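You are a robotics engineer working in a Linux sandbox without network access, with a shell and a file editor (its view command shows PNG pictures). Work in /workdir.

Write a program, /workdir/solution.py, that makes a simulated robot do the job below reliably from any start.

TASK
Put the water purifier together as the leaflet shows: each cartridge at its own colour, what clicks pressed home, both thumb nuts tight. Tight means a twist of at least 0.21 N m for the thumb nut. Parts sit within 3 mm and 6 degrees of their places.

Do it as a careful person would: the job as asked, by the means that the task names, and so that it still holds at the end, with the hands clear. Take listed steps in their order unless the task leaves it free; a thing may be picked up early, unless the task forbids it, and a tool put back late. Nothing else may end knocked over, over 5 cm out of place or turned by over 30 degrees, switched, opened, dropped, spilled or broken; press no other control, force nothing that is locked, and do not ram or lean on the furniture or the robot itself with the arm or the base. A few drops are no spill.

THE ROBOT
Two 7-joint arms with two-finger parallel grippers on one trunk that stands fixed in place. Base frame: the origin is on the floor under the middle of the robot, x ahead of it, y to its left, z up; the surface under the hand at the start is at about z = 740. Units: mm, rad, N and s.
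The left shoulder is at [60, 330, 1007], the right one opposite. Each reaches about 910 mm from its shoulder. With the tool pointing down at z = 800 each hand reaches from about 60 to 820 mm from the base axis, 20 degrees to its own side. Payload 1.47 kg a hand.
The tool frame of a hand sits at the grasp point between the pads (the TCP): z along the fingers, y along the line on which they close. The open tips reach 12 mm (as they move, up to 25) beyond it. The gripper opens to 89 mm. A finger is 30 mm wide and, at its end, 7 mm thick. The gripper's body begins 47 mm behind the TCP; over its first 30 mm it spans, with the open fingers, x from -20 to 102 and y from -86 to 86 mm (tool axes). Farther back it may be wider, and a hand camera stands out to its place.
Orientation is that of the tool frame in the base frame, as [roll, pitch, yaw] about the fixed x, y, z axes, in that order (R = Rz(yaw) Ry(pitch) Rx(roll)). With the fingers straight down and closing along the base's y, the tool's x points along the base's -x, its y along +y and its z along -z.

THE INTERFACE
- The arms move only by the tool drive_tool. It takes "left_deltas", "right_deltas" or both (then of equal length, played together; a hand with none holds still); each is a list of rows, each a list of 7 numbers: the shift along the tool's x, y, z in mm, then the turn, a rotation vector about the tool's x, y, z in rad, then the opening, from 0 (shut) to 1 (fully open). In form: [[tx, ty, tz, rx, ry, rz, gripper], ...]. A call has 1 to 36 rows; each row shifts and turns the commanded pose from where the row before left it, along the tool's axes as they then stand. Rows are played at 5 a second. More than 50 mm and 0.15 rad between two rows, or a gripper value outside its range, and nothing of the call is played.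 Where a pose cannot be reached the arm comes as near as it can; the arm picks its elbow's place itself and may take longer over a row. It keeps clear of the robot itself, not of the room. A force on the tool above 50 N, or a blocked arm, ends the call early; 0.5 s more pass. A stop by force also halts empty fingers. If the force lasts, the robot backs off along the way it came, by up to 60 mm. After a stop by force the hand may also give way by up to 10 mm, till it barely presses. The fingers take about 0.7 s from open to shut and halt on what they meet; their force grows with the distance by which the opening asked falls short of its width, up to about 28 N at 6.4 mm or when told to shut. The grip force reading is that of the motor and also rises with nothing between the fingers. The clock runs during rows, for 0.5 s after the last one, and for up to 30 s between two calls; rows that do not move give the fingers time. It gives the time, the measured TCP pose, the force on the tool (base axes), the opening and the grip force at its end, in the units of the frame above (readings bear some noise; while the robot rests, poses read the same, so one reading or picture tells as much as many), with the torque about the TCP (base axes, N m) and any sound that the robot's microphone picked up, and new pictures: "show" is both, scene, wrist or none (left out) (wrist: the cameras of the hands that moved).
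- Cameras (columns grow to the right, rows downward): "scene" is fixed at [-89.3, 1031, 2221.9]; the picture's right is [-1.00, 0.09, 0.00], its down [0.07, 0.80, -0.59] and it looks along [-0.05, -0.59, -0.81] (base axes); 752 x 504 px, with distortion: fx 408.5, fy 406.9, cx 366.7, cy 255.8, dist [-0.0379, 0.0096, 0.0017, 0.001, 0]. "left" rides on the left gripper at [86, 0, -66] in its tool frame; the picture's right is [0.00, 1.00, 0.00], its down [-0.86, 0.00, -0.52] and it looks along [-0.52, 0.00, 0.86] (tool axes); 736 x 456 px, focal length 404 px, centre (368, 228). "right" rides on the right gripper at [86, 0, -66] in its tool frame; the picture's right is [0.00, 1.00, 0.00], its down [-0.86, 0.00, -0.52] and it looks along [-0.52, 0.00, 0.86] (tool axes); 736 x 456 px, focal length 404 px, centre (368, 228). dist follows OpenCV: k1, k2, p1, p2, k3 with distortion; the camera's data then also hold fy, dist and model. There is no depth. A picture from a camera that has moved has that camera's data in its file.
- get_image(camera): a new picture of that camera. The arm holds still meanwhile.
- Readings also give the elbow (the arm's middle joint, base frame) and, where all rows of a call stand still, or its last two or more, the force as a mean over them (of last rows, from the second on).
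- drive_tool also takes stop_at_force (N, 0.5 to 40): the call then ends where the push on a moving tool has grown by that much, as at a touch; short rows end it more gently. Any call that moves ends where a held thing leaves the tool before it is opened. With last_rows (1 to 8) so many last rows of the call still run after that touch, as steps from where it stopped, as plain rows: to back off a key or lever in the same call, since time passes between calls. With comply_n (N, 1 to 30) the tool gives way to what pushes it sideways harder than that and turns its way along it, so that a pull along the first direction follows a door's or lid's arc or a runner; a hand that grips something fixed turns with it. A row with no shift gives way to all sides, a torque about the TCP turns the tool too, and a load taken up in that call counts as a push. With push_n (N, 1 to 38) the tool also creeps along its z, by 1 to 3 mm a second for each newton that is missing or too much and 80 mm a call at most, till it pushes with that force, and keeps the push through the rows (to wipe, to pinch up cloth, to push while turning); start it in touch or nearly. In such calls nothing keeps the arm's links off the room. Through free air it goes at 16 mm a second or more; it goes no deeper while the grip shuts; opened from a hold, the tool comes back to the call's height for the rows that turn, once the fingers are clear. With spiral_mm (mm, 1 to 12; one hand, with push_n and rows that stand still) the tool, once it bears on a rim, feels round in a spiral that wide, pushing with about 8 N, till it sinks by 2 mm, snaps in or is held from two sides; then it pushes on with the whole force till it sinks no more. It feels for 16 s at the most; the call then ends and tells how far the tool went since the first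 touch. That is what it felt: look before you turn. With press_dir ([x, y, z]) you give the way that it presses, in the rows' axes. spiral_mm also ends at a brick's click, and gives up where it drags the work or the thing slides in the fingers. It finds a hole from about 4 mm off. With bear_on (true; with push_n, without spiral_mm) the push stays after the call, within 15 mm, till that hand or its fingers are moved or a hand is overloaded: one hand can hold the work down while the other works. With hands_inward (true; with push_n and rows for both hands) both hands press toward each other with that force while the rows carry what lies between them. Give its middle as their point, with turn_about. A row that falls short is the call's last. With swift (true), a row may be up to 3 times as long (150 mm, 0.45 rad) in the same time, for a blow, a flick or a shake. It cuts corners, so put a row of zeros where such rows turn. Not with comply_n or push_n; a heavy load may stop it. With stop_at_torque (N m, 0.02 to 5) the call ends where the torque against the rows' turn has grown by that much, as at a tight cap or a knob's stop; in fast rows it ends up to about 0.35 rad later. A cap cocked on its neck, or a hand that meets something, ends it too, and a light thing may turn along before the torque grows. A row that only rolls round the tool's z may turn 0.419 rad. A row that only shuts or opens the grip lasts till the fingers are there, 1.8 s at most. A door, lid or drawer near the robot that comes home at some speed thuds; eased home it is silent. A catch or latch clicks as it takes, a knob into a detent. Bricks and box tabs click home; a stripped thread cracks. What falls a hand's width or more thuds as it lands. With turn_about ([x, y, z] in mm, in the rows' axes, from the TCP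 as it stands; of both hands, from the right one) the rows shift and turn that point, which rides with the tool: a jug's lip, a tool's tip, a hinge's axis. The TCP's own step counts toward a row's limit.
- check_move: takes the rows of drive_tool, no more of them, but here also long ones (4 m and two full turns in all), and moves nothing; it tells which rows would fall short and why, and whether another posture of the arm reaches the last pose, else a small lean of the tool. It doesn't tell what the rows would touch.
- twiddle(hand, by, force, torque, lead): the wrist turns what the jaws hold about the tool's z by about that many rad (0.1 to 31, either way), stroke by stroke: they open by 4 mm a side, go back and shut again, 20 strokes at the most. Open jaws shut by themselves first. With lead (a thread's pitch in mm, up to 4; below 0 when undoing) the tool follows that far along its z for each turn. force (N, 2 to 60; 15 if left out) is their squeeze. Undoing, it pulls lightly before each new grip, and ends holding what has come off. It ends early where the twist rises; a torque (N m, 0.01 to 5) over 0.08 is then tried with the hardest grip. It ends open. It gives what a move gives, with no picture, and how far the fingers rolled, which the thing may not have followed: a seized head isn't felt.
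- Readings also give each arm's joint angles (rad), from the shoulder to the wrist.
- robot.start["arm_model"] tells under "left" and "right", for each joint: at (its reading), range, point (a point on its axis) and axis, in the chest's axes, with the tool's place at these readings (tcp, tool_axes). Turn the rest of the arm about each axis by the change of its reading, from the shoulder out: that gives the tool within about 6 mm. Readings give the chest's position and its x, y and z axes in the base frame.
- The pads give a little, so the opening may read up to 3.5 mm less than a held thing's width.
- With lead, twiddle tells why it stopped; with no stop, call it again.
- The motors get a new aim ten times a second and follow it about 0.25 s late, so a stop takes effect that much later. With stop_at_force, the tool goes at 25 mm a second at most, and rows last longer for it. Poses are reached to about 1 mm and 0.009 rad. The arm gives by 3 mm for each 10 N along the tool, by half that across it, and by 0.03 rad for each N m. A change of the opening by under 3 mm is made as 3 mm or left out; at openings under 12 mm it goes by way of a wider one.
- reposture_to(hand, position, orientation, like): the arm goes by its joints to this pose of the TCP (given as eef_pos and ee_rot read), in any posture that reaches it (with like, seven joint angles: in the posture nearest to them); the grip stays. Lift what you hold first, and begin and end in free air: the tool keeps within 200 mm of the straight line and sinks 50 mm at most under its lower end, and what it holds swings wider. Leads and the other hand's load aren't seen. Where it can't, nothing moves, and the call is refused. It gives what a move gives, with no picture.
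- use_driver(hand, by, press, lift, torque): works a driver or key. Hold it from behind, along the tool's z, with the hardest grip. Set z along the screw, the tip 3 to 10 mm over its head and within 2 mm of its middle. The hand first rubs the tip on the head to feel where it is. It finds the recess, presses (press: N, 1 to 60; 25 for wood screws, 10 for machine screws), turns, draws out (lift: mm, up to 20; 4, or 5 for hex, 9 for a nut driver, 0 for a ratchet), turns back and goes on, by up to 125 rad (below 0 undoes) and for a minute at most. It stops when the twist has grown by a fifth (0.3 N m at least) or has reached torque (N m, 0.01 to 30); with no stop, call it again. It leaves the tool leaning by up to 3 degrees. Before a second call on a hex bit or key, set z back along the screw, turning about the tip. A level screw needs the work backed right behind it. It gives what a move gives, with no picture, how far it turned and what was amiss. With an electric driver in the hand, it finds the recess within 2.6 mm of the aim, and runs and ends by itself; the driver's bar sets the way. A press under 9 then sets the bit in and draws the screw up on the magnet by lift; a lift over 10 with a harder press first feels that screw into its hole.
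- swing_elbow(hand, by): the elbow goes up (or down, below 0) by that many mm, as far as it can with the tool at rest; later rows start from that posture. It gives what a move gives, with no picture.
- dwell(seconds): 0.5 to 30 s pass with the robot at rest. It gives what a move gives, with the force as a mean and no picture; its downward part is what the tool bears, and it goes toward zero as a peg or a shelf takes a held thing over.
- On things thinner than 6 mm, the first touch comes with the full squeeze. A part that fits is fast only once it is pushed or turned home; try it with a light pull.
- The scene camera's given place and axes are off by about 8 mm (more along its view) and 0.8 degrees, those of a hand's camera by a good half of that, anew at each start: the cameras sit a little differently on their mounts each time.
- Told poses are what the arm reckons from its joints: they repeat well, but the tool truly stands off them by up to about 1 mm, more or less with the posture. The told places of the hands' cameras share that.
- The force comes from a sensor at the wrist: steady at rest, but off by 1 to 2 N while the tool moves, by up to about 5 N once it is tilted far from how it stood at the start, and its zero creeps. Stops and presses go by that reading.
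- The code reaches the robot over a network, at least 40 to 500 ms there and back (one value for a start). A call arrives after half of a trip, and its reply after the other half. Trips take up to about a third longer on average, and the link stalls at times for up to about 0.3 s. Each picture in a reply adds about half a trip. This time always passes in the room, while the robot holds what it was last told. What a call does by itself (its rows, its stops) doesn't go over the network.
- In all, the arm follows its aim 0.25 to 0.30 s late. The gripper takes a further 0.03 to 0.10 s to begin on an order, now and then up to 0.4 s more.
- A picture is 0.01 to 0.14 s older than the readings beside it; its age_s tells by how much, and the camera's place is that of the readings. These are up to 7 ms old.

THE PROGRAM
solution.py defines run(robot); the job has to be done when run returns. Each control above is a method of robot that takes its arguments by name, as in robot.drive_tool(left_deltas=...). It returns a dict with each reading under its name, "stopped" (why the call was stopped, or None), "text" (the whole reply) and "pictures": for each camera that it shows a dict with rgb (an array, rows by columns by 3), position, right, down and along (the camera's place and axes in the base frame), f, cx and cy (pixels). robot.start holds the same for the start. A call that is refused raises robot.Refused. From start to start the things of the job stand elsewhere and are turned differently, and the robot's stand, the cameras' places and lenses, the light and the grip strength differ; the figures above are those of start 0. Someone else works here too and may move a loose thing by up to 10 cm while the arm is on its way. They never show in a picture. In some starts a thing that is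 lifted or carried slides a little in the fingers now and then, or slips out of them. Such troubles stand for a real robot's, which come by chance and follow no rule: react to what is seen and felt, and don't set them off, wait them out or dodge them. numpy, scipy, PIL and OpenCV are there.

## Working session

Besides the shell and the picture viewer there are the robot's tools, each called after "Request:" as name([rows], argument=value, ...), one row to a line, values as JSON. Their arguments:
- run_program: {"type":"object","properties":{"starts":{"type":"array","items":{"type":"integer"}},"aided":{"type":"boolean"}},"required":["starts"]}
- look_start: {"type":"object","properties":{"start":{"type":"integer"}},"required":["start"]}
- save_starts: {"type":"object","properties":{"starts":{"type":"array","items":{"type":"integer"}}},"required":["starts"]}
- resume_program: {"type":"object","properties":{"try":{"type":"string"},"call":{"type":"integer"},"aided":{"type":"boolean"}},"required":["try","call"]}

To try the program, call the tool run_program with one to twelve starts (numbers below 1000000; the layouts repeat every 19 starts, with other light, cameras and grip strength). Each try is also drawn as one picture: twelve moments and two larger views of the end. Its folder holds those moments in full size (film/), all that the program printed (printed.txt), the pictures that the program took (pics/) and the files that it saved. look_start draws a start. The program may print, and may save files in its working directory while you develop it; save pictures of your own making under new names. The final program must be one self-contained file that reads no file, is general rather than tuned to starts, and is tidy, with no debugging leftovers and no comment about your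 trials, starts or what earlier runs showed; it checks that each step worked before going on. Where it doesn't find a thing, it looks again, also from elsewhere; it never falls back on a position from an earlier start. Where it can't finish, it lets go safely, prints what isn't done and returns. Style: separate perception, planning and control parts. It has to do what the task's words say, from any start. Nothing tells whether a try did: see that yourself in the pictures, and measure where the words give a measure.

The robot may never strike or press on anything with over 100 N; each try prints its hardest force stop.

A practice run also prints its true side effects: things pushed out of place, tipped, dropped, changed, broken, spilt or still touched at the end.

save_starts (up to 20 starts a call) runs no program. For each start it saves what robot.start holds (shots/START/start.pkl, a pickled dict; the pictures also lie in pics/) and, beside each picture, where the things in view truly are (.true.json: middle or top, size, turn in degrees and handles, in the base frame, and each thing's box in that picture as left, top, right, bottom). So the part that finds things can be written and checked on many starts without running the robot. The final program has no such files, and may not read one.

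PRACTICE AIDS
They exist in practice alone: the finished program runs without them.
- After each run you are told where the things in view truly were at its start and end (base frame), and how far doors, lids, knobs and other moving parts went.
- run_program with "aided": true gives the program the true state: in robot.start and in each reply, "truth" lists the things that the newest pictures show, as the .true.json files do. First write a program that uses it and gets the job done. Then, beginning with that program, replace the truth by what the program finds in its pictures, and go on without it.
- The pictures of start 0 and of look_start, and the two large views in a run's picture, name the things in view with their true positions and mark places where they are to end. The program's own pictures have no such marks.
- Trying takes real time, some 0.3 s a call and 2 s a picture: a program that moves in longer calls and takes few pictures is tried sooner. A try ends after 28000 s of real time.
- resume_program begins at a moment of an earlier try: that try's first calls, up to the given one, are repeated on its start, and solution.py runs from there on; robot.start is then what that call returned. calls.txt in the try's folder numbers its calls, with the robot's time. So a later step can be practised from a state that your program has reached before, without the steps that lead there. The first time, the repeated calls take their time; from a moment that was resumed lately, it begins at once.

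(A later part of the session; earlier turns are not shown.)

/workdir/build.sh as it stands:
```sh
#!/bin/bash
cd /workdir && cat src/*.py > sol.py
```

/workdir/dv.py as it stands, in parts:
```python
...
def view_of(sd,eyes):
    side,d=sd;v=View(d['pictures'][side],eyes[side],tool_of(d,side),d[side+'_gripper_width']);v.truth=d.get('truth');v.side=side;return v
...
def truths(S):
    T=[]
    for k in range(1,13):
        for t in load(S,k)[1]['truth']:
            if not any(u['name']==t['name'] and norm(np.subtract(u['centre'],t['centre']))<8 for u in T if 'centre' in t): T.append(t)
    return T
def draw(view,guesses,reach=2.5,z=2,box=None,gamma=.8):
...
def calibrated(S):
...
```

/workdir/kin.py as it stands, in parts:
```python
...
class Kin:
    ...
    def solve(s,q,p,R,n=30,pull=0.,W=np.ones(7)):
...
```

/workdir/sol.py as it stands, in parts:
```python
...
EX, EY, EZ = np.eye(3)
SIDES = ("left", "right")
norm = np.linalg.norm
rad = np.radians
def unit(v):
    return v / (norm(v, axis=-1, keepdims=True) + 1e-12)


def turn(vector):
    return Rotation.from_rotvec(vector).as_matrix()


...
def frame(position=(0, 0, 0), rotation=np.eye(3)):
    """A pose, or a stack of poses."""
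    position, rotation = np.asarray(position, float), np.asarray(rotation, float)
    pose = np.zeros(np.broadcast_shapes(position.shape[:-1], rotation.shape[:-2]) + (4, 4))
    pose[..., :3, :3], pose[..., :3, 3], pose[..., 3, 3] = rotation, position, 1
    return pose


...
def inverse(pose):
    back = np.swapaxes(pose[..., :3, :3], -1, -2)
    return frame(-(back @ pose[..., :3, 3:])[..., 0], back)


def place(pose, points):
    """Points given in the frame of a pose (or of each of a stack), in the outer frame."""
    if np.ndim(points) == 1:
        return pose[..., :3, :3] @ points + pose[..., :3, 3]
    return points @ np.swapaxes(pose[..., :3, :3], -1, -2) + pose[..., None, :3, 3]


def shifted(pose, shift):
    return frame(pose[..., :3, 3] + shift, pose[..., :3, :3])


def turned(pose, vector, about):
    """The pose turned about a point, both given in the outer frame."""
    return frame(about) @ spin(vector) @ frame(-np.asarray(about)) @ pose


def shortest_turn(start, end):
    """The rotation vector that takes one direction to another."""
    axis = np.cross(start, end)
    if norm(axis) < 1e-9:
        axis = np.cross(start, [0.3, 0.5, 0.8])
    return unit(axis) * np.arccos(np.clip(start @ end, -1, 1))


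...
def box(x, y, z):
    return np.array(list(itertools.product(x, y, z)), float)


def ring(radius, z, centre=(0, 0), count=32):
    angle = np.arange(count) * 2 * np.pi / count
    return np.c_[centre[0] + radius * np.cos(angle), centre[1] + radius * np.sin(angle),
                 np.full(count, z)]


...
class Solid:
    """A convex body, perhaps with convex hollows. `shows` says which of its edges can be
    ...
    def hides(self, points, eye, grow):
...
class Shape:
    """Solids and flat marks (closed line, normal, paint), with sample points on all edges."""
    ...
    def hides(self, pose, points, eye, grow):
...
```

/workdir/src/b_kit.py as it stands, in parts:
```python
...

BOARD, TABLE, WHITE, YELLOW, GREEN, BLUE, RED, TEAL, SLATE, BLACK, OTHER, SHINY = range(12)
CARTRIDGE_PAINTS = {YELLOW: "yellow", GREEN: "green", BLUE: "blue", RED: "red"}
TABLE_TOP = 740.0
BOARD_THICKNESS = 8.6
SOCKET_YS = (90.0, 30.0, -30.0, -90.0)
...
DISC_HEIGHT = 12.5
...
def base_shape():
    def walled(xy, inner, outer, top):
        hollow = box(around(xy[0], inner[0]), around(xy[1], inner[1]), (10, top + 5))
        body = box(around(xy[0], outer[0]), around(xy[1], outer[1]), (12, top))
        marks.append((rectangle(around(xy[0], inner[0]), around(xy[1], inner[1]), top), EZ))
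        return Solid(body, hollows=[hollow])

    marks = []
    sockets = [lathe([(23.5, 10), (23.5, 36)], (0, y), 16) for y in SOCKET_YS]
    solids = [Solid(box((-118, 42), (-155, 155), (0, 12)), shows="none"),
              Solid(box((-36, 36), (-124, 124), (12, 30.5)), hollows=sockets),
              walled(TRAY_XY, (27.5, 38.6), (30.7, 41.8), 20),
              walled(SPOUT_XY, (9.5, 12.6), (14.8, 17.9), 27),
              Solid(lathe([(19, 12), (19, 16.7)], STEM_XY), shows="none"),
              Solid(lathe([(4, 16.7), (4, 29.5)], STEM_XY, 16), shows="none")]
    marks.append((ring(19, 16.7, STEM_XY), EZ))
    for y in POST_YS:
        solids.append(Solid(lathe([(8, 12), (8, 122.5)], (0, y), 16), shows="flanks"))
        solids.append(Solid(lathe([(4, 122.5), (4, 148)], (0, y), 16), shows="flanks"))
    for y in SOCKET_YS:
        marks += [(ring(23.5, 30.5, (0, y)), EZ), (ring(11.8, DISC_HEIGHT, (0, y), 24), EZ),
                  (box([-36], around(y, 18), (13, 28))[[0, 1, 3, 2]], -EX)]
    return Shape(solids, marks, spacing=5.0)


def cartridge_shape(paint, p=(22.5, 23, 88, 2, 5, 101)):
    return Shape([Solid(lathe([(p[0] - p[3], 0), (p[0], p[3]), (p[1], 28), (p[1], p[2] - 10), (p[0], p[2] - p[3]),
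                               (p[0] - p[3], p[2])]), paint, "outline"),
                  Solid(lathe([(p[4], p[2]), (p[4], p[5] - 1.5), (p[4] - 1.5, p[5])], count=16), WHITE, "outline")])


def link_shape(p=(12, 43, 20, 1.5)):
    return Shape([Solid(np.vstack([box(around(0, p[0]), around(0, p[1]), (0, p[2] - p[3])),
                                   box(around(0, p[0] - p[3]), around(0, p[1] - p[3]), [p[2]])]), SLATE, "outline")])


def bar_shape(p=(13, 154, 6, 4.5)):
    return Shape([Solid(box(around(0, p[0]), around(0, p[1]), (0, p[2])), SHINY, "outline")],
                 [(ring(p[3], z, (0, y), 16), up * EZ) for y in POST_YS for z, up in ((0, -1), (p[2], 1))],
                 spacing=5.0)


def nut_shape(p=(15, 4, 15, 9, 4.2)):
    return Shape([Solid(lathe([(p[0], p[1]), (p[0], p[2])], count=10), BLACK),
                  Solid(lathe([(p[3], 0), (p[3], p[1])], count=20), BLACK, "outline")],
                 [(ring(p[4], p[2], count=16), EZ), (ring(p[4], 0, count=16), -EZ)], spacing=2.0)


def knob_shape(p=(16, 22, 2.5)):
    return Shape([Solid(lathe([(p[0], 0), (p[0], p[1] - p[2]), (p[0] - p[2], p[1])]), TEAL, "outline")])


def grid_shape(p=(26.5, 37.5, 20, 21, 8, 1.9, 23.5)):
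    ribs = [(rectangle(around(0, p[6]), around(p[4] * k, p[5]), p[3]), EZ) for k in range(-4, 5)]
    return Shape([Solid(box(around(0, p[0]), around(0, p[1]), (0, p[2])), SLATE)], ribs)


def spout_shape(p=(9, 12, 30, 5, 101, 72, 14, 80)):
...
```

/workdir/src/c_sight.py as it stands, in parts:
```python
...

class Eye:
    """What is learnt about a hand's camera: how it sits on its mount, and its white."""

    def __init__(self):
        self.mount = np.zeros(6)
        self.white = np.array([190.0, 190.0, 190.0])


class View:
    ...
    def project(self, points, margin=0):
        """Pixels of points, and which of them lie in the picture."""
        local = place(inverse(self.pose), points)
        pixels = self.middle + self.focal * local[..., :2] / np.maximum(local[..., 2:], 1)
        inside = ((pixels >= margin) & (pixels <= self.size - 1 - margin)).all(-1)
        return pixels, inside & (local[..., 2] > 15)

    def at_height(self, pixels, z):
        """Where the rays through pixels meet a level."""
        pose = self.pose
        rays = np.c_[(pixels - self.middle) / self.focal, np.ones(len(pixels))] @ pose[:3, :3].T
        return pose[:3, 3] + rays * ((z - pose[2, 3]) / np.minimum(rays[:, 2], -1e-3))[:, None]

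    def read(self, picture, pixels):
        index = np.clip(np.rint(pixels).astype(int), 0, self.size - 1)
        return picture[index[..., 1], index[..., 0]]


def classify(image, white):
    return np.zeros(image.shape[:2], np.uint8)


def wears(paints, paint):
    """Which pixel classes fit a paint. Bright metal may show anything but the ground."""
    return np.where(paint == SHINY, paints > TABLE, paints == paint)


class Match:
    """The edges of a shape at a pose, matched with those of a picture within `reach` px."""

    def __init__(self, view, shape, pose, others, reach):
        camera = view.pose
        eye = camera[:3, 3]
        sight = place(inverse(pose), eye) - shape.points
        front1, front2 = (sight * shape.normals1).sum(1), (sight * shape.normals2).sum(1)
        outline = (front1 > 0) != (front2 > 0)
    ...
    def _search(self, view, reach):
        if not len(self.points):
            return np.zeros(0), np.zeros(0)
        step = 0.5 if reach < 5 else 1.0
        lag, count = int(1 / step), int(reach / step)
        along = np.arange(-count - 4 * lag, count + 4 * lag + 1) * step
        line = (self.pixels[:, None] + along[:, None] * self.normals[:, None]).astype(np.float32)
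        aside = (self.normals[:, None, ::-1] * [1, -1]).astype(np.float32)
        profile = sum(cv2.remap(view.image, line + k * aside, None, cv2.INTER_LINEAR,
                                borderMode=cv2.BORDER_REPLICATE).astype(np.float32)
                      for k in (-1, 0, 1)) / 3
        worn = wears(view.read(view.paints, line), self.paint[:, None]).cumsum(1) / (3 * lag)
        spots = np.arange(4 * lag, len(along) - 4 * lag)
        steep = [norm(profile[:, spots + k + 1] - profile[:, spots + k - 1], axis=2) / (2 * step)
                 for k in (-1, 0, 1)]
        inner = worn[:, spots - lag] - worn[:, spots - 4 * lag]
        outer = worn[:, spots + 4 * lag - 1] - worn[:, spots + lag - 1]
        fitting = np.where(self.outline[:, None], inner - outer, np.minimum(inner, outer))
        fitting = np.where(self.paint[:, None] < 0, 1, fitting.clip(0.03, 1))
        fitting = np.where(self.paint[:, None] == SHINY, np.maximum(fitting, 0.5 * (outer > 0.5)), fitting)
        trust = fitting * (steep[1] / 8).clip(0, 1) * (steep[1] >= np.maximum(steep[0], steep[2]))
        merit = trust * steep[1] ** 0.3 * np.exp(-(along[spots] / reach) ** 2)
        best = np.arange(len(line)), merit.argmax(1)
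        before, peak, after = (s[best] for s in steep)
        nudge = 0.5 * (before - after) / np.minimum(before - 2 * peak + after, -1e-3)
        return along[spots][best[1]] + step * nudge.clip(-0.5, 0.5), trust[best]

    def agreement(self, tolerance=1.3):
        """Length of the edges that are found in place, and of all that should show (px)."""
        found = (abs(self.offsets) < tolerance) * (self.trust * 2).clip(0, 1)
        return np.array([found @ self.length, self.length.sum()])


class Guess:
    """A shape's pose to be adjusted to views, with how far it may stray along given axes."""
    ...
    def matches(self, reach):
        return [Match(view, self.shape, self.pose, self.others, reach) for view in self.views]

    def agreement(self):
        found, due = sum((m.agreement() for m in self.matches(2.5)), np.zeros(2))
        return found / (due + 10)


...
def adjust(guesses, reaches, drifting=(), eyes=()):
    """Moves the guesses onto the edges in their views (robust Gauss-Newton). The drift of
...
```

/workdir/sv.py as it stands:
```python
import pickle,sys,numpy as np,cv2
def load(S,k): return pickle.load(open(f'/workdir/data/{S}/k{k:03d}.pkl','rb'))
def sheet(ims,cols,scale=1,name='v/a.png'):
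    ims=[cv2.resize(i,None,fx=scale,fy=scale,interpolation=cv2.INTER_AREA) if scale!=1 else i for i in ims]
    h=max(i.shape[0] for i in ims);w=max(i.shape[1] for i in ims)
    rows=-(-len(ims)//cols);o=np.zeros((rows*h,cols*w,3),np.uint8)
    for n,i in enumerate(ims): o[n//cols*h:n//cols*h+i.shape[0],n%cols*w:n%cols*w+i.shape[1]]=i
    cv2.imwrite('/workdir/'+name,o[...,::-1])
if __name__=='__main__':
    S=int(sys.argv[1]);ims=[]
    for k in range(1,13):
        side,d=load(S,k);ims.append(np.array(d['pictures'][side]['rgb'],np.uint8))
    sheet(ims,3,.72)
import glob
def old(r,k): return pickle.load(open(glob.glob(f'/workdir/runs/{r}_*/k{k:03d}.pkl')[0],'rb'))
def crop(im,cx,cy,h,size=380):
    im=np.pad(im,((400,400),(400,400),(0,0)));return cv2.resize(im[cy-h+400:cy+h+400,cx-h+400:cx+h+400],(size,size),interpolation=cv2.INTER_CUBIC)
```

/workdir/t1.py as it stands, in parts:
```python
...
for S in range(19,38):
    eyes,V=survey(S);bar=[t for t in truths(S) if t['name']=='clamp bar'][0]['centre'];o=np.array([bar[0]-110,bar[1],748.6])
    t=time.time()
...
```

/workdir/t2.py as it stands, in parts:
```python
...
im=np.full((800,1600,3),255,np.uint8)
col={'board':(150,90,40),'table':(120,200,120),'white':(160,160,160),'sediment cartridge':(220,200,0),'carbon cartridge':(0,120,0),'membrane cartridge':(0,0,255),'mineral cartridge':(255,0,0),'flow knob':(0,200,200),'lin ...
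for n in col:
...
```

View /workdir/v/a.png

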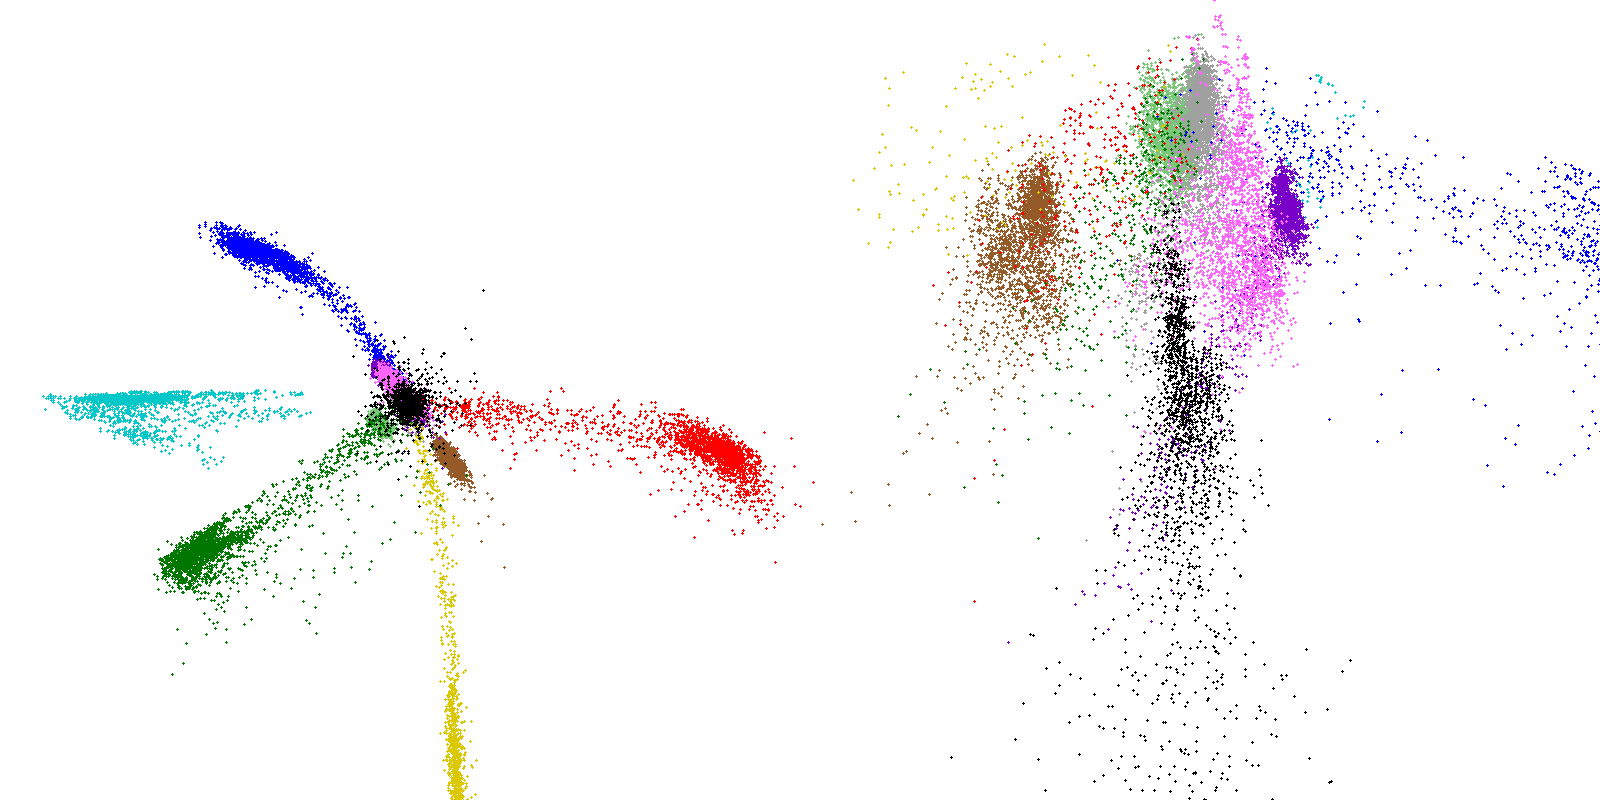

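```bash
cd /workdir && python - <<'E'
import re
s=open('src/b_kit.py').read()
s=s.replace("BOARD, TABLE, WHITE, YELLOW, GREEN, BLUE, RED, TEAL, SLATE, BLACK, OTHER, SHINY = range(12)","BOARD, TABLE, WHITE, GREY, BLACK, SLATE, YELLOW, GREEN, BLUE, RED, TEAL, SHINY = range(12)")
s+='''

class Kind:
    """A sort of part. `rests` lists the axes of its frame that point up when it lies still,
    the usual one first. `turns` is how many turns about its z leave it the same (0: any)."""

    def __init__(self, name, shape, paint, rests, turns):
        self.name, self.shape, self.paint, self.turns = name, shape, paint, turns
        self.rests = np.array(rests, float)
        chance = np.random.default_rng(0)
        cloud = chance.uniform(shape.corners.min(0), shape.corners.max(0), (20000, 3))
        depth = np.min([s.distance(cloud) for s in shape.solids if s.paint in (paint, SLATE)], 0)
        self.probes = spread(cloud[depth < -1.2], 48)


def spread(points, count):
    """A choice of points that lie far apart."""
    chosen, distance = [], np.full(len(points), np.inf)
    for _ in range(count):
        chosen.append(points[distance.argmax()])
        distance = np.minimum(distance, norm(points - chosen[-1], axis=1))
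    return np.array(chosen)


BASE = Kind("base", base_shape(), WHITE, [EZ], 1)
BOARD_SHAPE = Shape([Solid(box((-170, 170), (-410, 410), (-BOARD_THICKNESS, 0)), BOARD, "outline")],
                    spacing=12.0)
CARTRIDGES = {paint: Kind(name + " cartridge", cartridge_shape(paint), paint, [EZ, EX], 0)
              for paint, name in CARTRIDGE_PAINTS.items()}
LINK = Kind("link", link_shape(), SLATE, [EZ, -EZ, EX], 2)
BAR = Kind("bar", bar_shape(), SHINY, [EZ], 2)
NUT = Kind("thumb nut", nut_shape(), BLACK, [EZ, -EZ, EX], 10)
KNOB = Kind("knob", knob_shape(), TEAL, [EZ, -EZ, EX], 0)
GRID = Kind("grid", grid_shape(), SLATE, [EZ, -EZ, EX], 2)
SPOUT = Kind("spout", spout_shape(), SHINY, [EZ, EX, -EX], 1)
'''
s=s.replace("solids = [Solid(box((-118, 42), (-155, 155), (0, 12)), shows=\"none\"),","solids = [Solid(box((-118, 42), (-155, 155), (0, 12)), WHITE, \"none\"),")
open('src/b_kit.py','w').write(s)
s=open('src/c_sight.py').read()
a=s.index('def classify');b=s.index('class Match')
s=s[:a]+s[b:]
s=s.replace('''class Eye:''','''# Typical log(red / green) and log(blue / green) of each paint, with the base as white.
TINTS = [(WHITE, 0.0, 0.0), (BOARD, 0.17, -0.2), (BOARD, 0.25, -0.35), (TABLE, -0.08, -0.085),
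         (SLATE, -0.06, 0.09), (YELLOW, 0.17, -0.85), (GREEN, -0.4, -0.35), (BLUE, -0.35, 0.35),
         (RED, 0.7, -0.1), (TEAL, -0.55, -0.02)]
TINT_GRID = np.stack(np.meshgrid(*[np.arange(-200, 200) / 100] * 2, indexing="ij"), -1)
TINT_TABLE = np.array([t[0] for t in TINTS], np.uint8)[
    np.argmin([norm(TINT_GRID - t[1:], axis=2) for t in TINTS], 0)]

# How well a pixel's class (column) suits a surface's paint (row), given shade and gloss.
SUITS = np.eye(12, dtype=np.float32)
SUITS[WHITE, [GREY, BLACK]] = 0.8, 0.4
SUITS[BLACK, [GREY, SLATE]] = 0.5, 0.2
SUITS[SLATE, [GREY, BLACK]] = 0.6, 0.7
SUITS[SHINY, WHITE:] = 1


def classify(image, white):
    """The paint that each pixel shows."""
    level = np.log((cv2.GaussianBlur(image.astype(np.float32), (0, 0), 0.8) + 3) / np.float32(white + 3))
    index = ((level[..., ::2] - level[..., 1:2]) * 100 + 200.5).clip(0, 399).astype(int)
    paints, light = TINT_TABLE[index[..., 0], index[..., 1]], level[..., 1]
    paints[(paints == WHITE) & (light < -0.45)] = GREY
    paints[(paints == GREY) & (light < -0.85)] = BLACK
    paints[(paints <= SLATE) & (light < np.where(paints == BOARD, -1.9, -1.4))] = BLACK
    return paints


class Eye:''')
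s=s.replace("wears(view.read(view.paints, line), self.paint[:, None]).cumsum(1)","SUITS[self.paint[:, None], view.read(view.paints, line)].cumsum(1)")
s=s.replace('''    def read(self, picture, pixels):''','''    def cover(self, bodies, margin):
        """Which pixels are taken up by the fingers or by shapes at given poses."""
        mask = np.zeros(self.image.shape[:2], np.uint8)
        back = inverse(self.pose)
        for shape, pose in [*bodies, (self.fingers, self.tool)]:
            for solid in shape.solids:
                corners = place(pose, solid.corners)
                corners = corners[place(back, corners)[:, 2] > 10]
                if len(corners) > 2:
                    outline = cv2.convexHull(np.rint(self.project(corners)[0]).astype(np.int32))
                    cv2.fillConvexPoly(mask, outline, 1)
        return cv2.dilate(mask, np.ones((2 * margin + 1,) * 2, np.uint8)) > 0

    def read(self, picture, pixels):''')
s=s.replace('''    def agreement(self):
        found, due = sum((m.agreement() for m in self.matches(2.5)), np.zeros(2))
        return found / (due + 10)
''','''    def weigh(self):
        """Notes the share of its edges that are found, and the evidence that they give."""
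        found, due = sum((m.agreement() for m in self.matches(2.5)), np.zeros(2))
        self.agreement, self.evidence = found / (due + 10), found - 0.7 * (due - found)
        return self
''')
open('src/c_sight.py','w').write(s)
E
cat > src/d_scene.py <<'E'


FREE = (8, 8, 8, 0.3, 0.3, 0.5)
RESTING = (8, 8, 0.3, 0.004, 0.004, 0.5)
SURE = 0.5
WORK_AREA = np.array([[200, -760], [1000, 760]])


class Part:
    """A piece of the kit: where it is (None if lost) and the views that show it there."""

    def __init__(self, kind):
        self.kind, self.pose, self.views, self.goal = kind, None, [], None

    @property
    def centre(self):
        return place(self.pose, self.kind.shape.centre)


class Scene:
    """All that is known of the things on the table."""

    def __init__(self):
        self.eyes = {side: Eye() for side in SIDES}
        self.chance = np.random.default_rng(1)
        self.base, self.board = Part(BASE), None
        self.socket_paints = []
        self.parts = [Part(kind) for kind in (*CARTRIDGES.values(), KNOB, GRID, LINK, LINK,
                                              SPOUT, NUT, NUT, BAR)]

    def bodies(self, *but):
        return [(part.kind.shape, part.pose) for part in (self.base, *self.parts)
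                if part.pose is not None and part not in but]

    def ground(self, points):
        """The height of the board or the table under points."""
        local = place(inverse(self.board), points)
        on_board = (abs(local[..., :2]) < BOARD_SHAPE.corners.max(0)[:2]).all(-1)
        return self.board[2, 3] - np.where(on_board, 0, BOARD_THICKNESS)

    # ---- The base, which also serves to calibrate the cameras

    def find_base(self, view):
        """Looks for four discs of different colours in a row. Tells whether it found them."""
        level = TABLE_TOP + BOARD_THICKNESS
        discs = []
        for paint in CARTRIDGE_PAINTS:
            _, _, stats, middles = cv2.connectedComponentsWithStats(np.uint8(view.paints == paint))
            spots = view.at_height(middles[1:], level + DISC_HEIGHT)
            depth = place(inverse(view.pose), spots)[:, 2]
            areas = stats[1:, cv2.CC_STAT_AREA] * (depth / view.focal) ** 2
            discs += [(paint, spot) for spot, area in zip(spots, areas) if 120 < area < 700]
        best = None
        for (_, first), (_, last) in itertools.permutations(discs, 2):
            if abs(norm(first - last) - (SOCKET_YS[0] - SOCKET_YS[-1])) > 15:
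                continue
            along = unit(first - last)
            pose = frame((first + last) / 2 - DISC_HEIGHT * EZ, np.c_[np.cross(along, EZ), along, EZ])
            sockets = [place(pose, np.array([0, y, DISC_HEIGHT])) for y in SOCKET_YS]
            paints = [next((p for p, spot in discs if norm(spot - s) < 9), None) for s in sockets]
            if set(paints) == set(CARTRIDGE_PAINTS):
                guess = Guess(BASE.shape, pose, [view], [], (20, 20, 8, 0.01, 0.01, 0.1))
                adjust([guess], (10, 7, 5, 4, 3, 2))
                guess.weigh()
                if guess.agreement > 0.6 and (best is None or guess.agreement > best.agreement):
                    best, self.socket_paints = guess, paints
        if best is not None:
            self.base.pose = best.pose
        return best is not None

    def calibrate(self, views):
        """Fits the base and the cameras' mounts and whites to views from many sides."""
        eyes = list({view.eye: None for view in views})
        heading = np.arctan2(self.base.pose[1, 0], self.base.pose[0, 0])
        level = frame([*self.base.pose[:2, 3], TABLE_TOP + BOARD_THICKNESS], turn(heading * EZ))
        guess = Guess(BASE.shape, level, views, [], (20, 20, 2, 0.001, 0.001, 0.1))
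        adjust([guess], (16, 16, 12, 10, 7, 5, 4), eyes=eyes)
        adjust([guess], (3, 2.5, 2, 2), views, eyes)
        self.base.pose = guess.pose
        top = place(guess.pose, box((-30, 30), (-60, 0, 60), [30.5]))
        for eye in eyes:
            own = [view for view in views if view.eye is eye]
            eye.white = np.median(np.vstack([view.read(view.image, view.project(top)[0])[view.project(top)[1]]
                                             for view in own]), 0)
            for view in own:
                view.paints = classify(view.image, eye.white)
        return guess.weigh().agreement > 0.7

    def find_board(self, views):
        guess = Guess(BOARD_SHAPE, self.base.pose, views, self.bodies(), (60, 60, 0.1, 1e-4, 1e-4, 0.2))
        adjust([guess], (60, 40, 20, 10, 5, 3))
        self.board = guess.pose

    # ---- Loose parts

    def find(self, part, views, near=None, within=160):
        """Searches the views for a part, anywhere or near a point. Tells whether it is found."""
        kind, others = part.kind, self.bodies(part)
        guesses = [self.refine(kind, pose, views, others)
                   for pose in self._propose(kind, views, others, near, within)]
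        guesses = [g for g in guesses if g.agreement > SURE and self.fill(kind, g) > 0.55]
        if not guesses:
            part.pose, part.views = None, []
            return False
        best = max(guesses, key=lambda g: g.evidence)
        rivals = [self.refine(kind, pose, views, others) for pose in self._other_rests(kind, best.pose)]
        best = max([best, *rivals], key=lambda g: g.evidence * (1.06 if g.pose[2, 2] > 0.7 else 1))
        part.pose, part.views, part.agreement = best.pose, best.views, best.agreement
        return True

    def refine(self, kind, pose, views, others, reaches=(8, 6, 4, 3, 2.5, 2)):
        """Fits a pose freely, then as lying flat if that suits the pictures as well."""
        views = [view for view in views if view.project(place(pose, kind.probes))[1].mean() > 0.3]
        free = Guess(kind.shape, pose, views, others, FREE)
        adjust([free], reaches)
        free.weigh()
        up = free.pose[2, :3]
        rests = self._rests(kind, up)
        level = turned(free.pose, shortest_turn(free.pose[:3, :3] @ rests[(rests @ up).argmax()], EZ), free.centre)
        corners = place(level, kind.shape.corners)
        level = shifted(level, EZ * (self.ground(corners) - corners[:, 2]).max())
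        if norm(place(level, kind.probes) - place(free.pose, kind.probes), axis=1).max() > 7:
            return free
        flat = Guess(kind.shape, level, views, others, RESTING)
        adjust([flat], (4, 2.5, 2))
        return flat if flat.weigh().agreement > free.agreement - 0.06 else free

    @staticmethod
    def _rests(kind, up):
        """The axes of a part that may point up; of a round part's sides, the one nearest `up`."""
        if kind.turns in (0, 10):
            return np.array([rest if rest[2] else unit(up * [1, 1, 0] + 1e-9 * EX) for rest in kind.rests])
        return np.vstack([kind.rests, -kind.rests[kind.rests[:, 2] == 0]])

    @staticmethod
    def _other_rests(kind, pose):
        """Poses in which a part would look much the same."""
        vectors = {LINK: [k * np.pi / 2 * EY for k in (1, 2, 3)], SPOUT: [], BAR: [], BASE: []}
        return [pose @ turned(frame(), vector, kind.shape.centre)
                for vector in vectors.get(kind, [np.pi * EX])]

    @staticmethod
    def fill(kind, guess):
        """How well the pixels within a guess suit the part's paint."""
        points, values = place(guess.pose, kind.probes), [np.zeros(3)]
        for view in guess.views:
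            pixels, shown = view.project(points)
            for shape, pose in [*guess.others, (view.fingers, view.tool)]:
                shown &= ~shape.hides(pose, points, view.pose[:3, 3], 0.0)
            values.append(SUITS[kind.paint, view.read(view.paints, pixels[shown])])
        return np.concatenate(values).mean()

    def _propose(self, kind, views, others, near, within):
        """Rough poses at which a part fills a patch of its paint in all views."""
        maps, seeds = [], []
        alike = [b for b in others if b[0] is not BASE.shape or kind.paint == SHINY]
        for view in views:
            suits = SUITS[kind.paint, view.paints]
            known = np.where(view.cover(others, 1), np.float32(0.1), np.float32(1))
            suits[view.cover(alike, 1)] = 0
            maps.append(np.dstack([cv2.GaussianBlur(suits, (0, 0), 1.5), np.maximum(known, suits)]))
            spots = np.argwhere(maps[-1][..., 0] > 0.8)[:, ::-1]
            spots = spots[self.chance.permutation(len(spots))[:4000]]
            seeds.append(view.at_height(spots, TABLE_TOP + 5 + 150 * self.chance.random(len(spots)) ** 3))
        seeds = np.vstack(seeds)
        seeds = seeds[((seeds[:, :2] > WORK_AREA[0]) & (seeds[:, :2] < WORK_AREA[1])).all(1)]
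        if near is not None:
            seeds = seeds[norm(seeds[:, :2] - near[:2], axis=1) < within]
        if not len(seeds):
            return []

        def shown(points):
            """The mean suiting of point groups (n, k, 3) over the views that can tell."""
            total, weight = 0, 0.4 * points.shape[1]
            for view, values in zip(views, maps):
                pixels, inside = view.project(points)
                value = view.read(values, pixels) * inside[..., None]
                total, weight = total + value[..., 0].sum(1), weight + value[..., 1].sum(1)
            return total / weight

        def crowded(centres):
            return shown(centres[:, None] + ring(kind.shape.radius + 8, 0, count=10))

        def merit(poses):
            return shown(place(poses, kind.probes)) - 0.6 * crowded(place(poses, kind.shape.centre))

        thickness = np.ptp(kind.shape.corners, axis=0).min() * (0.15 if kind is SPOUT else 0.3)
        worth = shown(seeds[:, None] + thickness * np.r_[np.eye(3), -np.eye(3)]) - 0.6 * crowded(seeds)
        proposals = []
        for _ in range(5):
            if worth.max() < 0.15:
                break
            close = norm(seeds - seeds[worth.argmax()], axis=1) < max(0.6 * kind.shape.radius, 20)
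            proposals.append(self._evolve(kind, seeds[close & (worth > 0.6 * worth.max())], merit))
            covered = kind.shape.distance(place(inverse(proposals[-1][1]), seeds)) < 12
            worth[close | covered] = -1
        best = max([value for value, _ in proposals], default=0)
        return [pose for value, pose in proposals if value > max(0.25, 0.6 * best)]

    def _evolve(self, kind, seeds, merit):
        """The best pose that a random search finds round the seeds, with its merit."""
        chance, count = self.chance, 900
        ups = np.array([shortest_turn(rest, EZ) for rest in self._rests(kind, EX)])
        rotations = turn(chance.uniform(0, 7, (count, 1)) * EZ) @ turn(ups[chance.integers(len(ups), size=count)])
        flat = chance.random(count) < 0.6
        rotations[~flat] = turn(chance.normal(0, 0.35, ((~flat).sum(), 3))) @ rotations[~flat]
        inner = (kind.probes[chance.integers(len(kind.probes), size=count)] - kind.shape.centre)
        inner *= 1 if kind is SPOUT else 0.5
        centres = seeds[chance.integers(len(seeds), size=count)] - (rotations @ inner[..., None])[..., 0]
        hull = kind.shape.corners[::max(1, len(kind.shape.corners) // 40)]
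        for spread_mm in (6, 5, 4, 3, 2, 1.5, 1, 0):
            poses = frame(centres - rotations @ kind.shape.centre, rotations)
            corners = place(poses, hull)
            rise = (self.ground(corners) - corners[..., 2]).max(1)
            rise = np.where(flat, rise, np.maximum(rise - 2, 0))[:, None] * EZ
            poses, centres = shifted(poses, rise), centres + rise
            values = merit(poses) + 0.02 * flat
            order = np.argsort(-values)
            if not spread_mm:
                return values[order[0]], poses[order[0]]
            pick = np.repeat(np.r_[order[flat[order]][:int(3 * spread_mm)],
                                   order[~flat[order]][:int(3 * spread_mm)]], 10)
            flat, jolt = flat[pick], chance.normal(0, spread_mm, (len(pick), 6))
            jolt[::10], jolt[flat, 3:5] = 0, 0
            centres = centres[pick] + 0.7 * jolt[:, :3]
            rotations = turn(jolt[:, 3:] / kind.shape.radius) @ rotations[pick]
E
./build.sh; cat > t3.py <<'E'
from dv import *
NAMES={'yellow cartridge':'sediment','green cartridge':'carbon','blue cartridge':'membrane','red cartridge':'mineral','thumb nut':'nut'}
def scene_of(S,verbose=True):
    sc=Scene();V=[view_of(load(S,k),sc.eyes) for k in range(1,13)]
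    t=time.time();ok=sc.find_base(V[0]);ok2=sc.calibrate(V);sc.find_board(V)
    tr=truths(S);bar=[t for t in tr if t['name']=='clamp bar'][0]['centre'];o=np.array([bar[0]-110,bar[1],748.6])
    line=f'{S} {ok} {ok2} base {sc.base.pose[:3,3]-o} board {sc.board[:3,3]-o} '
    for p in sc.parts:
        f=sc.find(p,V)
        if not f: line+=f'\n   LOST {p.kind.name}';continue
        T=min([t for t in tr if NAMES.get(p.kind.name,p.kind.name) in t['name']],key=lambda t:norm(t['centre']-p.centre))
        e=p.centre-T['centre'];tilt=np.degrees(np.arccos(p.pose[2,2].clip(-1,1)))
        if norm(e)>2 or abs(tilt-T['tilt'])>4 or p.agreement<.7: line+=f"\n   {p.kind.name} err {e} tilt {tilt:.0f}/{T['tilt']} agree {p.agreement:.2f}"
    if verbose: print(line,'t',round(time.time()-t,1),flush=True)
    return sc,V
if __name__=='__main__':
    import os;os.makedirs('sc',exist_ok=True)
    for S in map(int,sys.argv[1:]):
        sc,V=scene_of(S)
        pickle.dump(dict(base=sc.base.pose,board=sc.board,paints=sc.socket_paints,eyes={s:(e.mount,e.white) for s,e in sc.eyes.items()},drift=[v.drift for v in V],parts=[p.pose for p in sc.parts]),open(f'sc/{S}.pkl','wb'))
E
export OMP_NUM_THREADS=1; python t3.py 19 20 21 22
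```

```text
19 True True base [-0.39 -0.86 -0.18] board [ 9.32  0.09 -1.25] 
   yellow cartridge err [ 0.15 -1.16  3.77] tilt 1/0 agree 0.65
   red cartridge err [ 0.36 -1.56 -1.53] tilt 90/90 agree 0.65
   knob err [-1.8  -0.82 -1.79] tilt 180/0 agree 0.97
   grid err [272.09 -89.69  19.74] tilt 96/7 agree 0.64
   link err [-1.56 -1.33 -1.66] tilt 0/0 agree 0.83
   LOST link
   LOST spout
   thumb nut err [-0.29 -4.5   3.52] tilt 95/0 agree 0.51
   LOST thumb nut
   bar err [ 88.35  53.67 -13.94] tilt 6/0 agree 0.75 t 19.3
20 True True base [-0.12  0.26  0.46] board [ 9.69  0.79 -0.63] 
   yellow cartridge err [-0.3   0.51  3.2 ] tilt 1/0 agree 0.64
   green cartridge err [10.09 -0.95 -0.7 ] tilt 90/90 agree 0.69
   blue cartridge err [-0.62  0.07 -0.95] tilt 90/90 agree 0.67
   red cartridge err [-0.29  0.04  3.81] tilt 1/0 agree 0.78
   knob err [-0.06  2.62 -0.68] tilt 70/21 agree 0.80
   link err [-0.2   1.27  1.76] tilt 5/0 agree 0.79
   LOST spout
   LOST thumb nut
   LOST thumb nut
   bar err [ 88.46  53.2  -13.57] tilt 4/0 agree 0.74 t 19.3
21 True True base [ 0.04 -0.62 -0.74] board [ 9.82 -0.14 -1.72] 
   yellow cartridge err [ 1.41 -1.88 -2.02] tilt 90/90 agree 0.57
   green cartridge err [-0.36  1.12  0.28] tilt 90/90 agree 0.65
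   blue cartridge err [-0.54 -0.8   1.18] tilt 91/90 agree 0.68
   red cartridge err [-0.31 -0.15  0.38] tilt 90/90 agree 0.65
   knob err [ 0.16 -1.59 -2.12] tilt 0/0 agree 0.90
   grid err [-0.8  -0.42 -2.12] tilt 0/0 agree 0.82
   link err [-0.45 -1.21 -2.02] tilt 0/0 agree 0.81
   LOST link
   LOST spout
   LOST thumb nut
   bar err [ 89.02  50.37 -16.31] tilt 2/0 agree 0.74 t 20.9
22 True True base [-0.21 -0.2   0.13] board [ 9.6   0.84 -0.99] 
   yellow cartridge err [-1.17 -0.53  2.01] tilt 94/90 agree 0.57
   green cartridge err [ -4.13 -11.63   1.25] tilt 91/90 agree 0.62
   blue cartridge err [1.06 0.04 2.21] tilt 88/90 agree 0.74
   red cartridge err [-0.22 -0.1   3.13] tilt 1/0 agree 0.81
   grid err [248.2   60.31  12.6 ] tilt 95/11 agree 0.65
   link err [0.   1.38 0.52] tilt 84/0 agree 0.80
   LOST link
   LOST spout
   LOST thumb nut
   LOST thumb nut
   LOST bar t 19.3
```

```bash
cd /workdir && cat > fs.py <<'E'
from dv import *
from scipy.spatial import cKDTree
import inspect,functools
from t3 import NAMES
def truth_poses(kind,t):
    c=np.array(t['centre']);y=rad(t['yaw'])
    if t['tilt']>60: Rs=[turn((y+k*np.pi/2)*EZ)@turn(np.pi/2*EY) for k in range(4)]
    elif kind is SPOUT: Rs=[turn(-rad(t['tilt'])*EX)]
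    elif t['tilt']>1: return []
    else: Rs=[turn((y+(k*np.pi/20 if kind is NUT else np.pi/2))*EZ) for k in range(4 if kind is NUT else 1)]
    return [frame(c-R@kind.shape.centre,R) for R in Rs]
def instances(kind,starts):
    out=[]
    for S in starts:
        eyes,V,T=calibrated(S)
        for t in truths(S):
            if NAMES.get(kind.name,kind.name) in t['name']:
                G=[]
                for P in truth_poses(kind,t):
                    vs=[v for v in V if v.project(place(P,kind.probes))[1].mean()>.5]
                    g=Guess(kind.shape,P,vs,[(BASE.shape,T)],(3,3,3,.05,.05,.1));adjust([g],(5,4,3,2.5,2));g.t=t;G.append(g.weigh())
                if G: out.append(max(G,key=lambda g:g.evidence))
    return out
def fit_shape(make,p,G,prior=1.,n=5):
    p=np.array(p,float);p0=p.copy()
    for it in range(n):
        sh=make(p=p+1e-3*np.sin(np.arange(len(p))));tree=cKDTree(np.c_[sh.points,sh.normals1+sh.normals2]);dP=[]
        for k in range(len(p)):
            q=p+1e-3*np.sin(np.arange(len(p)));q[k]+=1e-4;s2=make(p=q)
            d,i=cKDTree(np.c_[s2.points,s2.normals1+s2.normals2]).query(np.c_[sh.points,sh.normals1+sh.normals2]);dP.append(np.where(d[:,None]<1e-2,(s2.points[i]-sh.points)/1e-4,0))
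        dP=np.stack(dP,-1);H=np.eye(len(p))*prior**-2;b=H@(p0-p)
        for g in G:
            g.shape=sh;g.anchor=g.pose;adjust([g],(3,2.5) if it<n-2 else (2,))
            A=[];r=[];w=[]
            for m in g.matches(2.5):
                A.append(np.c_[m.slopes,np.cross(m.points-g.centre,m.slopes),np.einsum('ni,nik->nk',m.slopes@g.pose[:3,:3],dP[m.index])]);r.append(m.offsets);w.append(m.trust*np.minimum(m.length,8)/6/(1+(m.offsets/.8)**2))
            A=np.vstack(A);r=np.concatenate(r);w=np.concatenate(w);h=(A.T*w)@A;bb=(A.T*w)@r;h[:6,:6]+=g.stiffness.T@g.stiffness
            X=np.linalg.solve(h[:6,:6],h[:6,6:]);H+=h[6:,6:]-h[:6,6:].T@X;b+=bb[6:]-X.T@bb[:6]
        p=p+np.linalg.solve(H,b)
    print('p',p,'sd',np.sqrt(np.diag(np.linalg.inv(H))),'agree',np.percentile([g.weigh().agreement for g in G],[0,25,50,100]))
    if hasattr(G[0],'t'): e=np.array([g.centre-g.t['centre'] for g in G]);print('   err mean',e.mean(0),'sd',e.std(0))
    return p
if __name__=='__main__':
    ims=[]
    for kind,make in ((CARTRIDGES[RED],functools.partial(cartridge_shape,RED)),(LINK,link_shape),(NUT,nut_shape),(KNOB,knob_shape),(GRID,grid_shape),(SPOUT,spout_shape),(BAR,bar_shape)):
        if len(sys.argv)>1 and not any(a in kind.name for a in sys.argv[1:]): continue
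        G=instances(kind,range(19,38,2));p=inspect.signature(make).parameters['p'].default;print(kind.name,len(G),p)
        fit_shape(make,p,G,3.,8)
        for g in G[:2]:
            vs=sorted(g.views,key=lambda v:-len(Match(v,g.shape,g.pose,g.others,2).points))[:3]
            ims+=[draw(v,[g],z=4,box=260) for v in vs]
    sheet(ims,6)
E
export OMP_NUM_THREADS=1; time python fs.py
```

```text
red cartridge 10 (22.5, 23, 88, 2, 5, 101)
p [ 22.97  23.38  90.24   2.83   4.87 100.82] sd [0.07 0.04 0.15 0.17 0.1  0.18] agree [0.65 0.78 0.78 0.91]
   err mean [-0.19 -0.11 -0.29] sd [0.37 0.36 0.94]
link 19 (12, 43, 20, 1.5)
p [11.44 42.35 19.49  0.74] sd [0.04 0.06 0.73 0.76] agree [0.78 0.82 0.85 0.94]
   err mean [-0.94 -0.37 -0.63] sd [0.8  0.64 1.65]
thumb nut 16 (15, 4, 15, 9, 4.2)
p [14.91  3.74 14.74  9.35  3.98] sd [0.04 0.66 0.66 1.17 0.06] agree [0.51 0.74 0.79 0.86]
   err mean [-0.29 -0.34  0.6 ] sd [0.34 0.43 0.79]
knob 10 (16, 22, 2.5)
p [15.63 22.17  2.35] sd [0.06 2.05 2.07] agree [0.89 0.95 0.96 0.97]
   err mean [-0.75 -0.34 -0.02] sd [0.68 0.57 1.16]
grid 8 (26.5, 37.5, 20, 21, 8, 1.9, 23.5)
p [26.25 37.25 16.34 18.36  7.72  1.84 22.69] sd [0.04 0.05 0.16 0.15 0.01 0.02 0.06] agree [0.85 0.92 0.95 0.97]
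   err mean [-0.27 -0.06  0.74] sd [0.61 0.46 0.75]
spout 10 (9, 12, 30, 5, 101, 72, 14, 80)
p [ 8.86 11.48 31.52  4.32 94.92 76.5  15.71 80.  ] sd [0.06 0.07 0.51 0.03 0.52 0.86 0.53 3.  ] agree [0.58 0.61 0.62 0.67]
   err mean [-0.5   3.71  2.1 ] sd [0.62 0.36 0.9 ]
bar 10 (13, 154, 6, 4.5)
p [ 13.23 153.81   0.14   4.78] sd [0.04 0.04 0.12 0.03] agree [0.82 0.84 0.86 0.91]
   err mean [-0.18 -0.61  2.34] sd [0.37 0.45 0.84]
real	0m38.109s
user	0m37.834s
sys	0m0.592s
```

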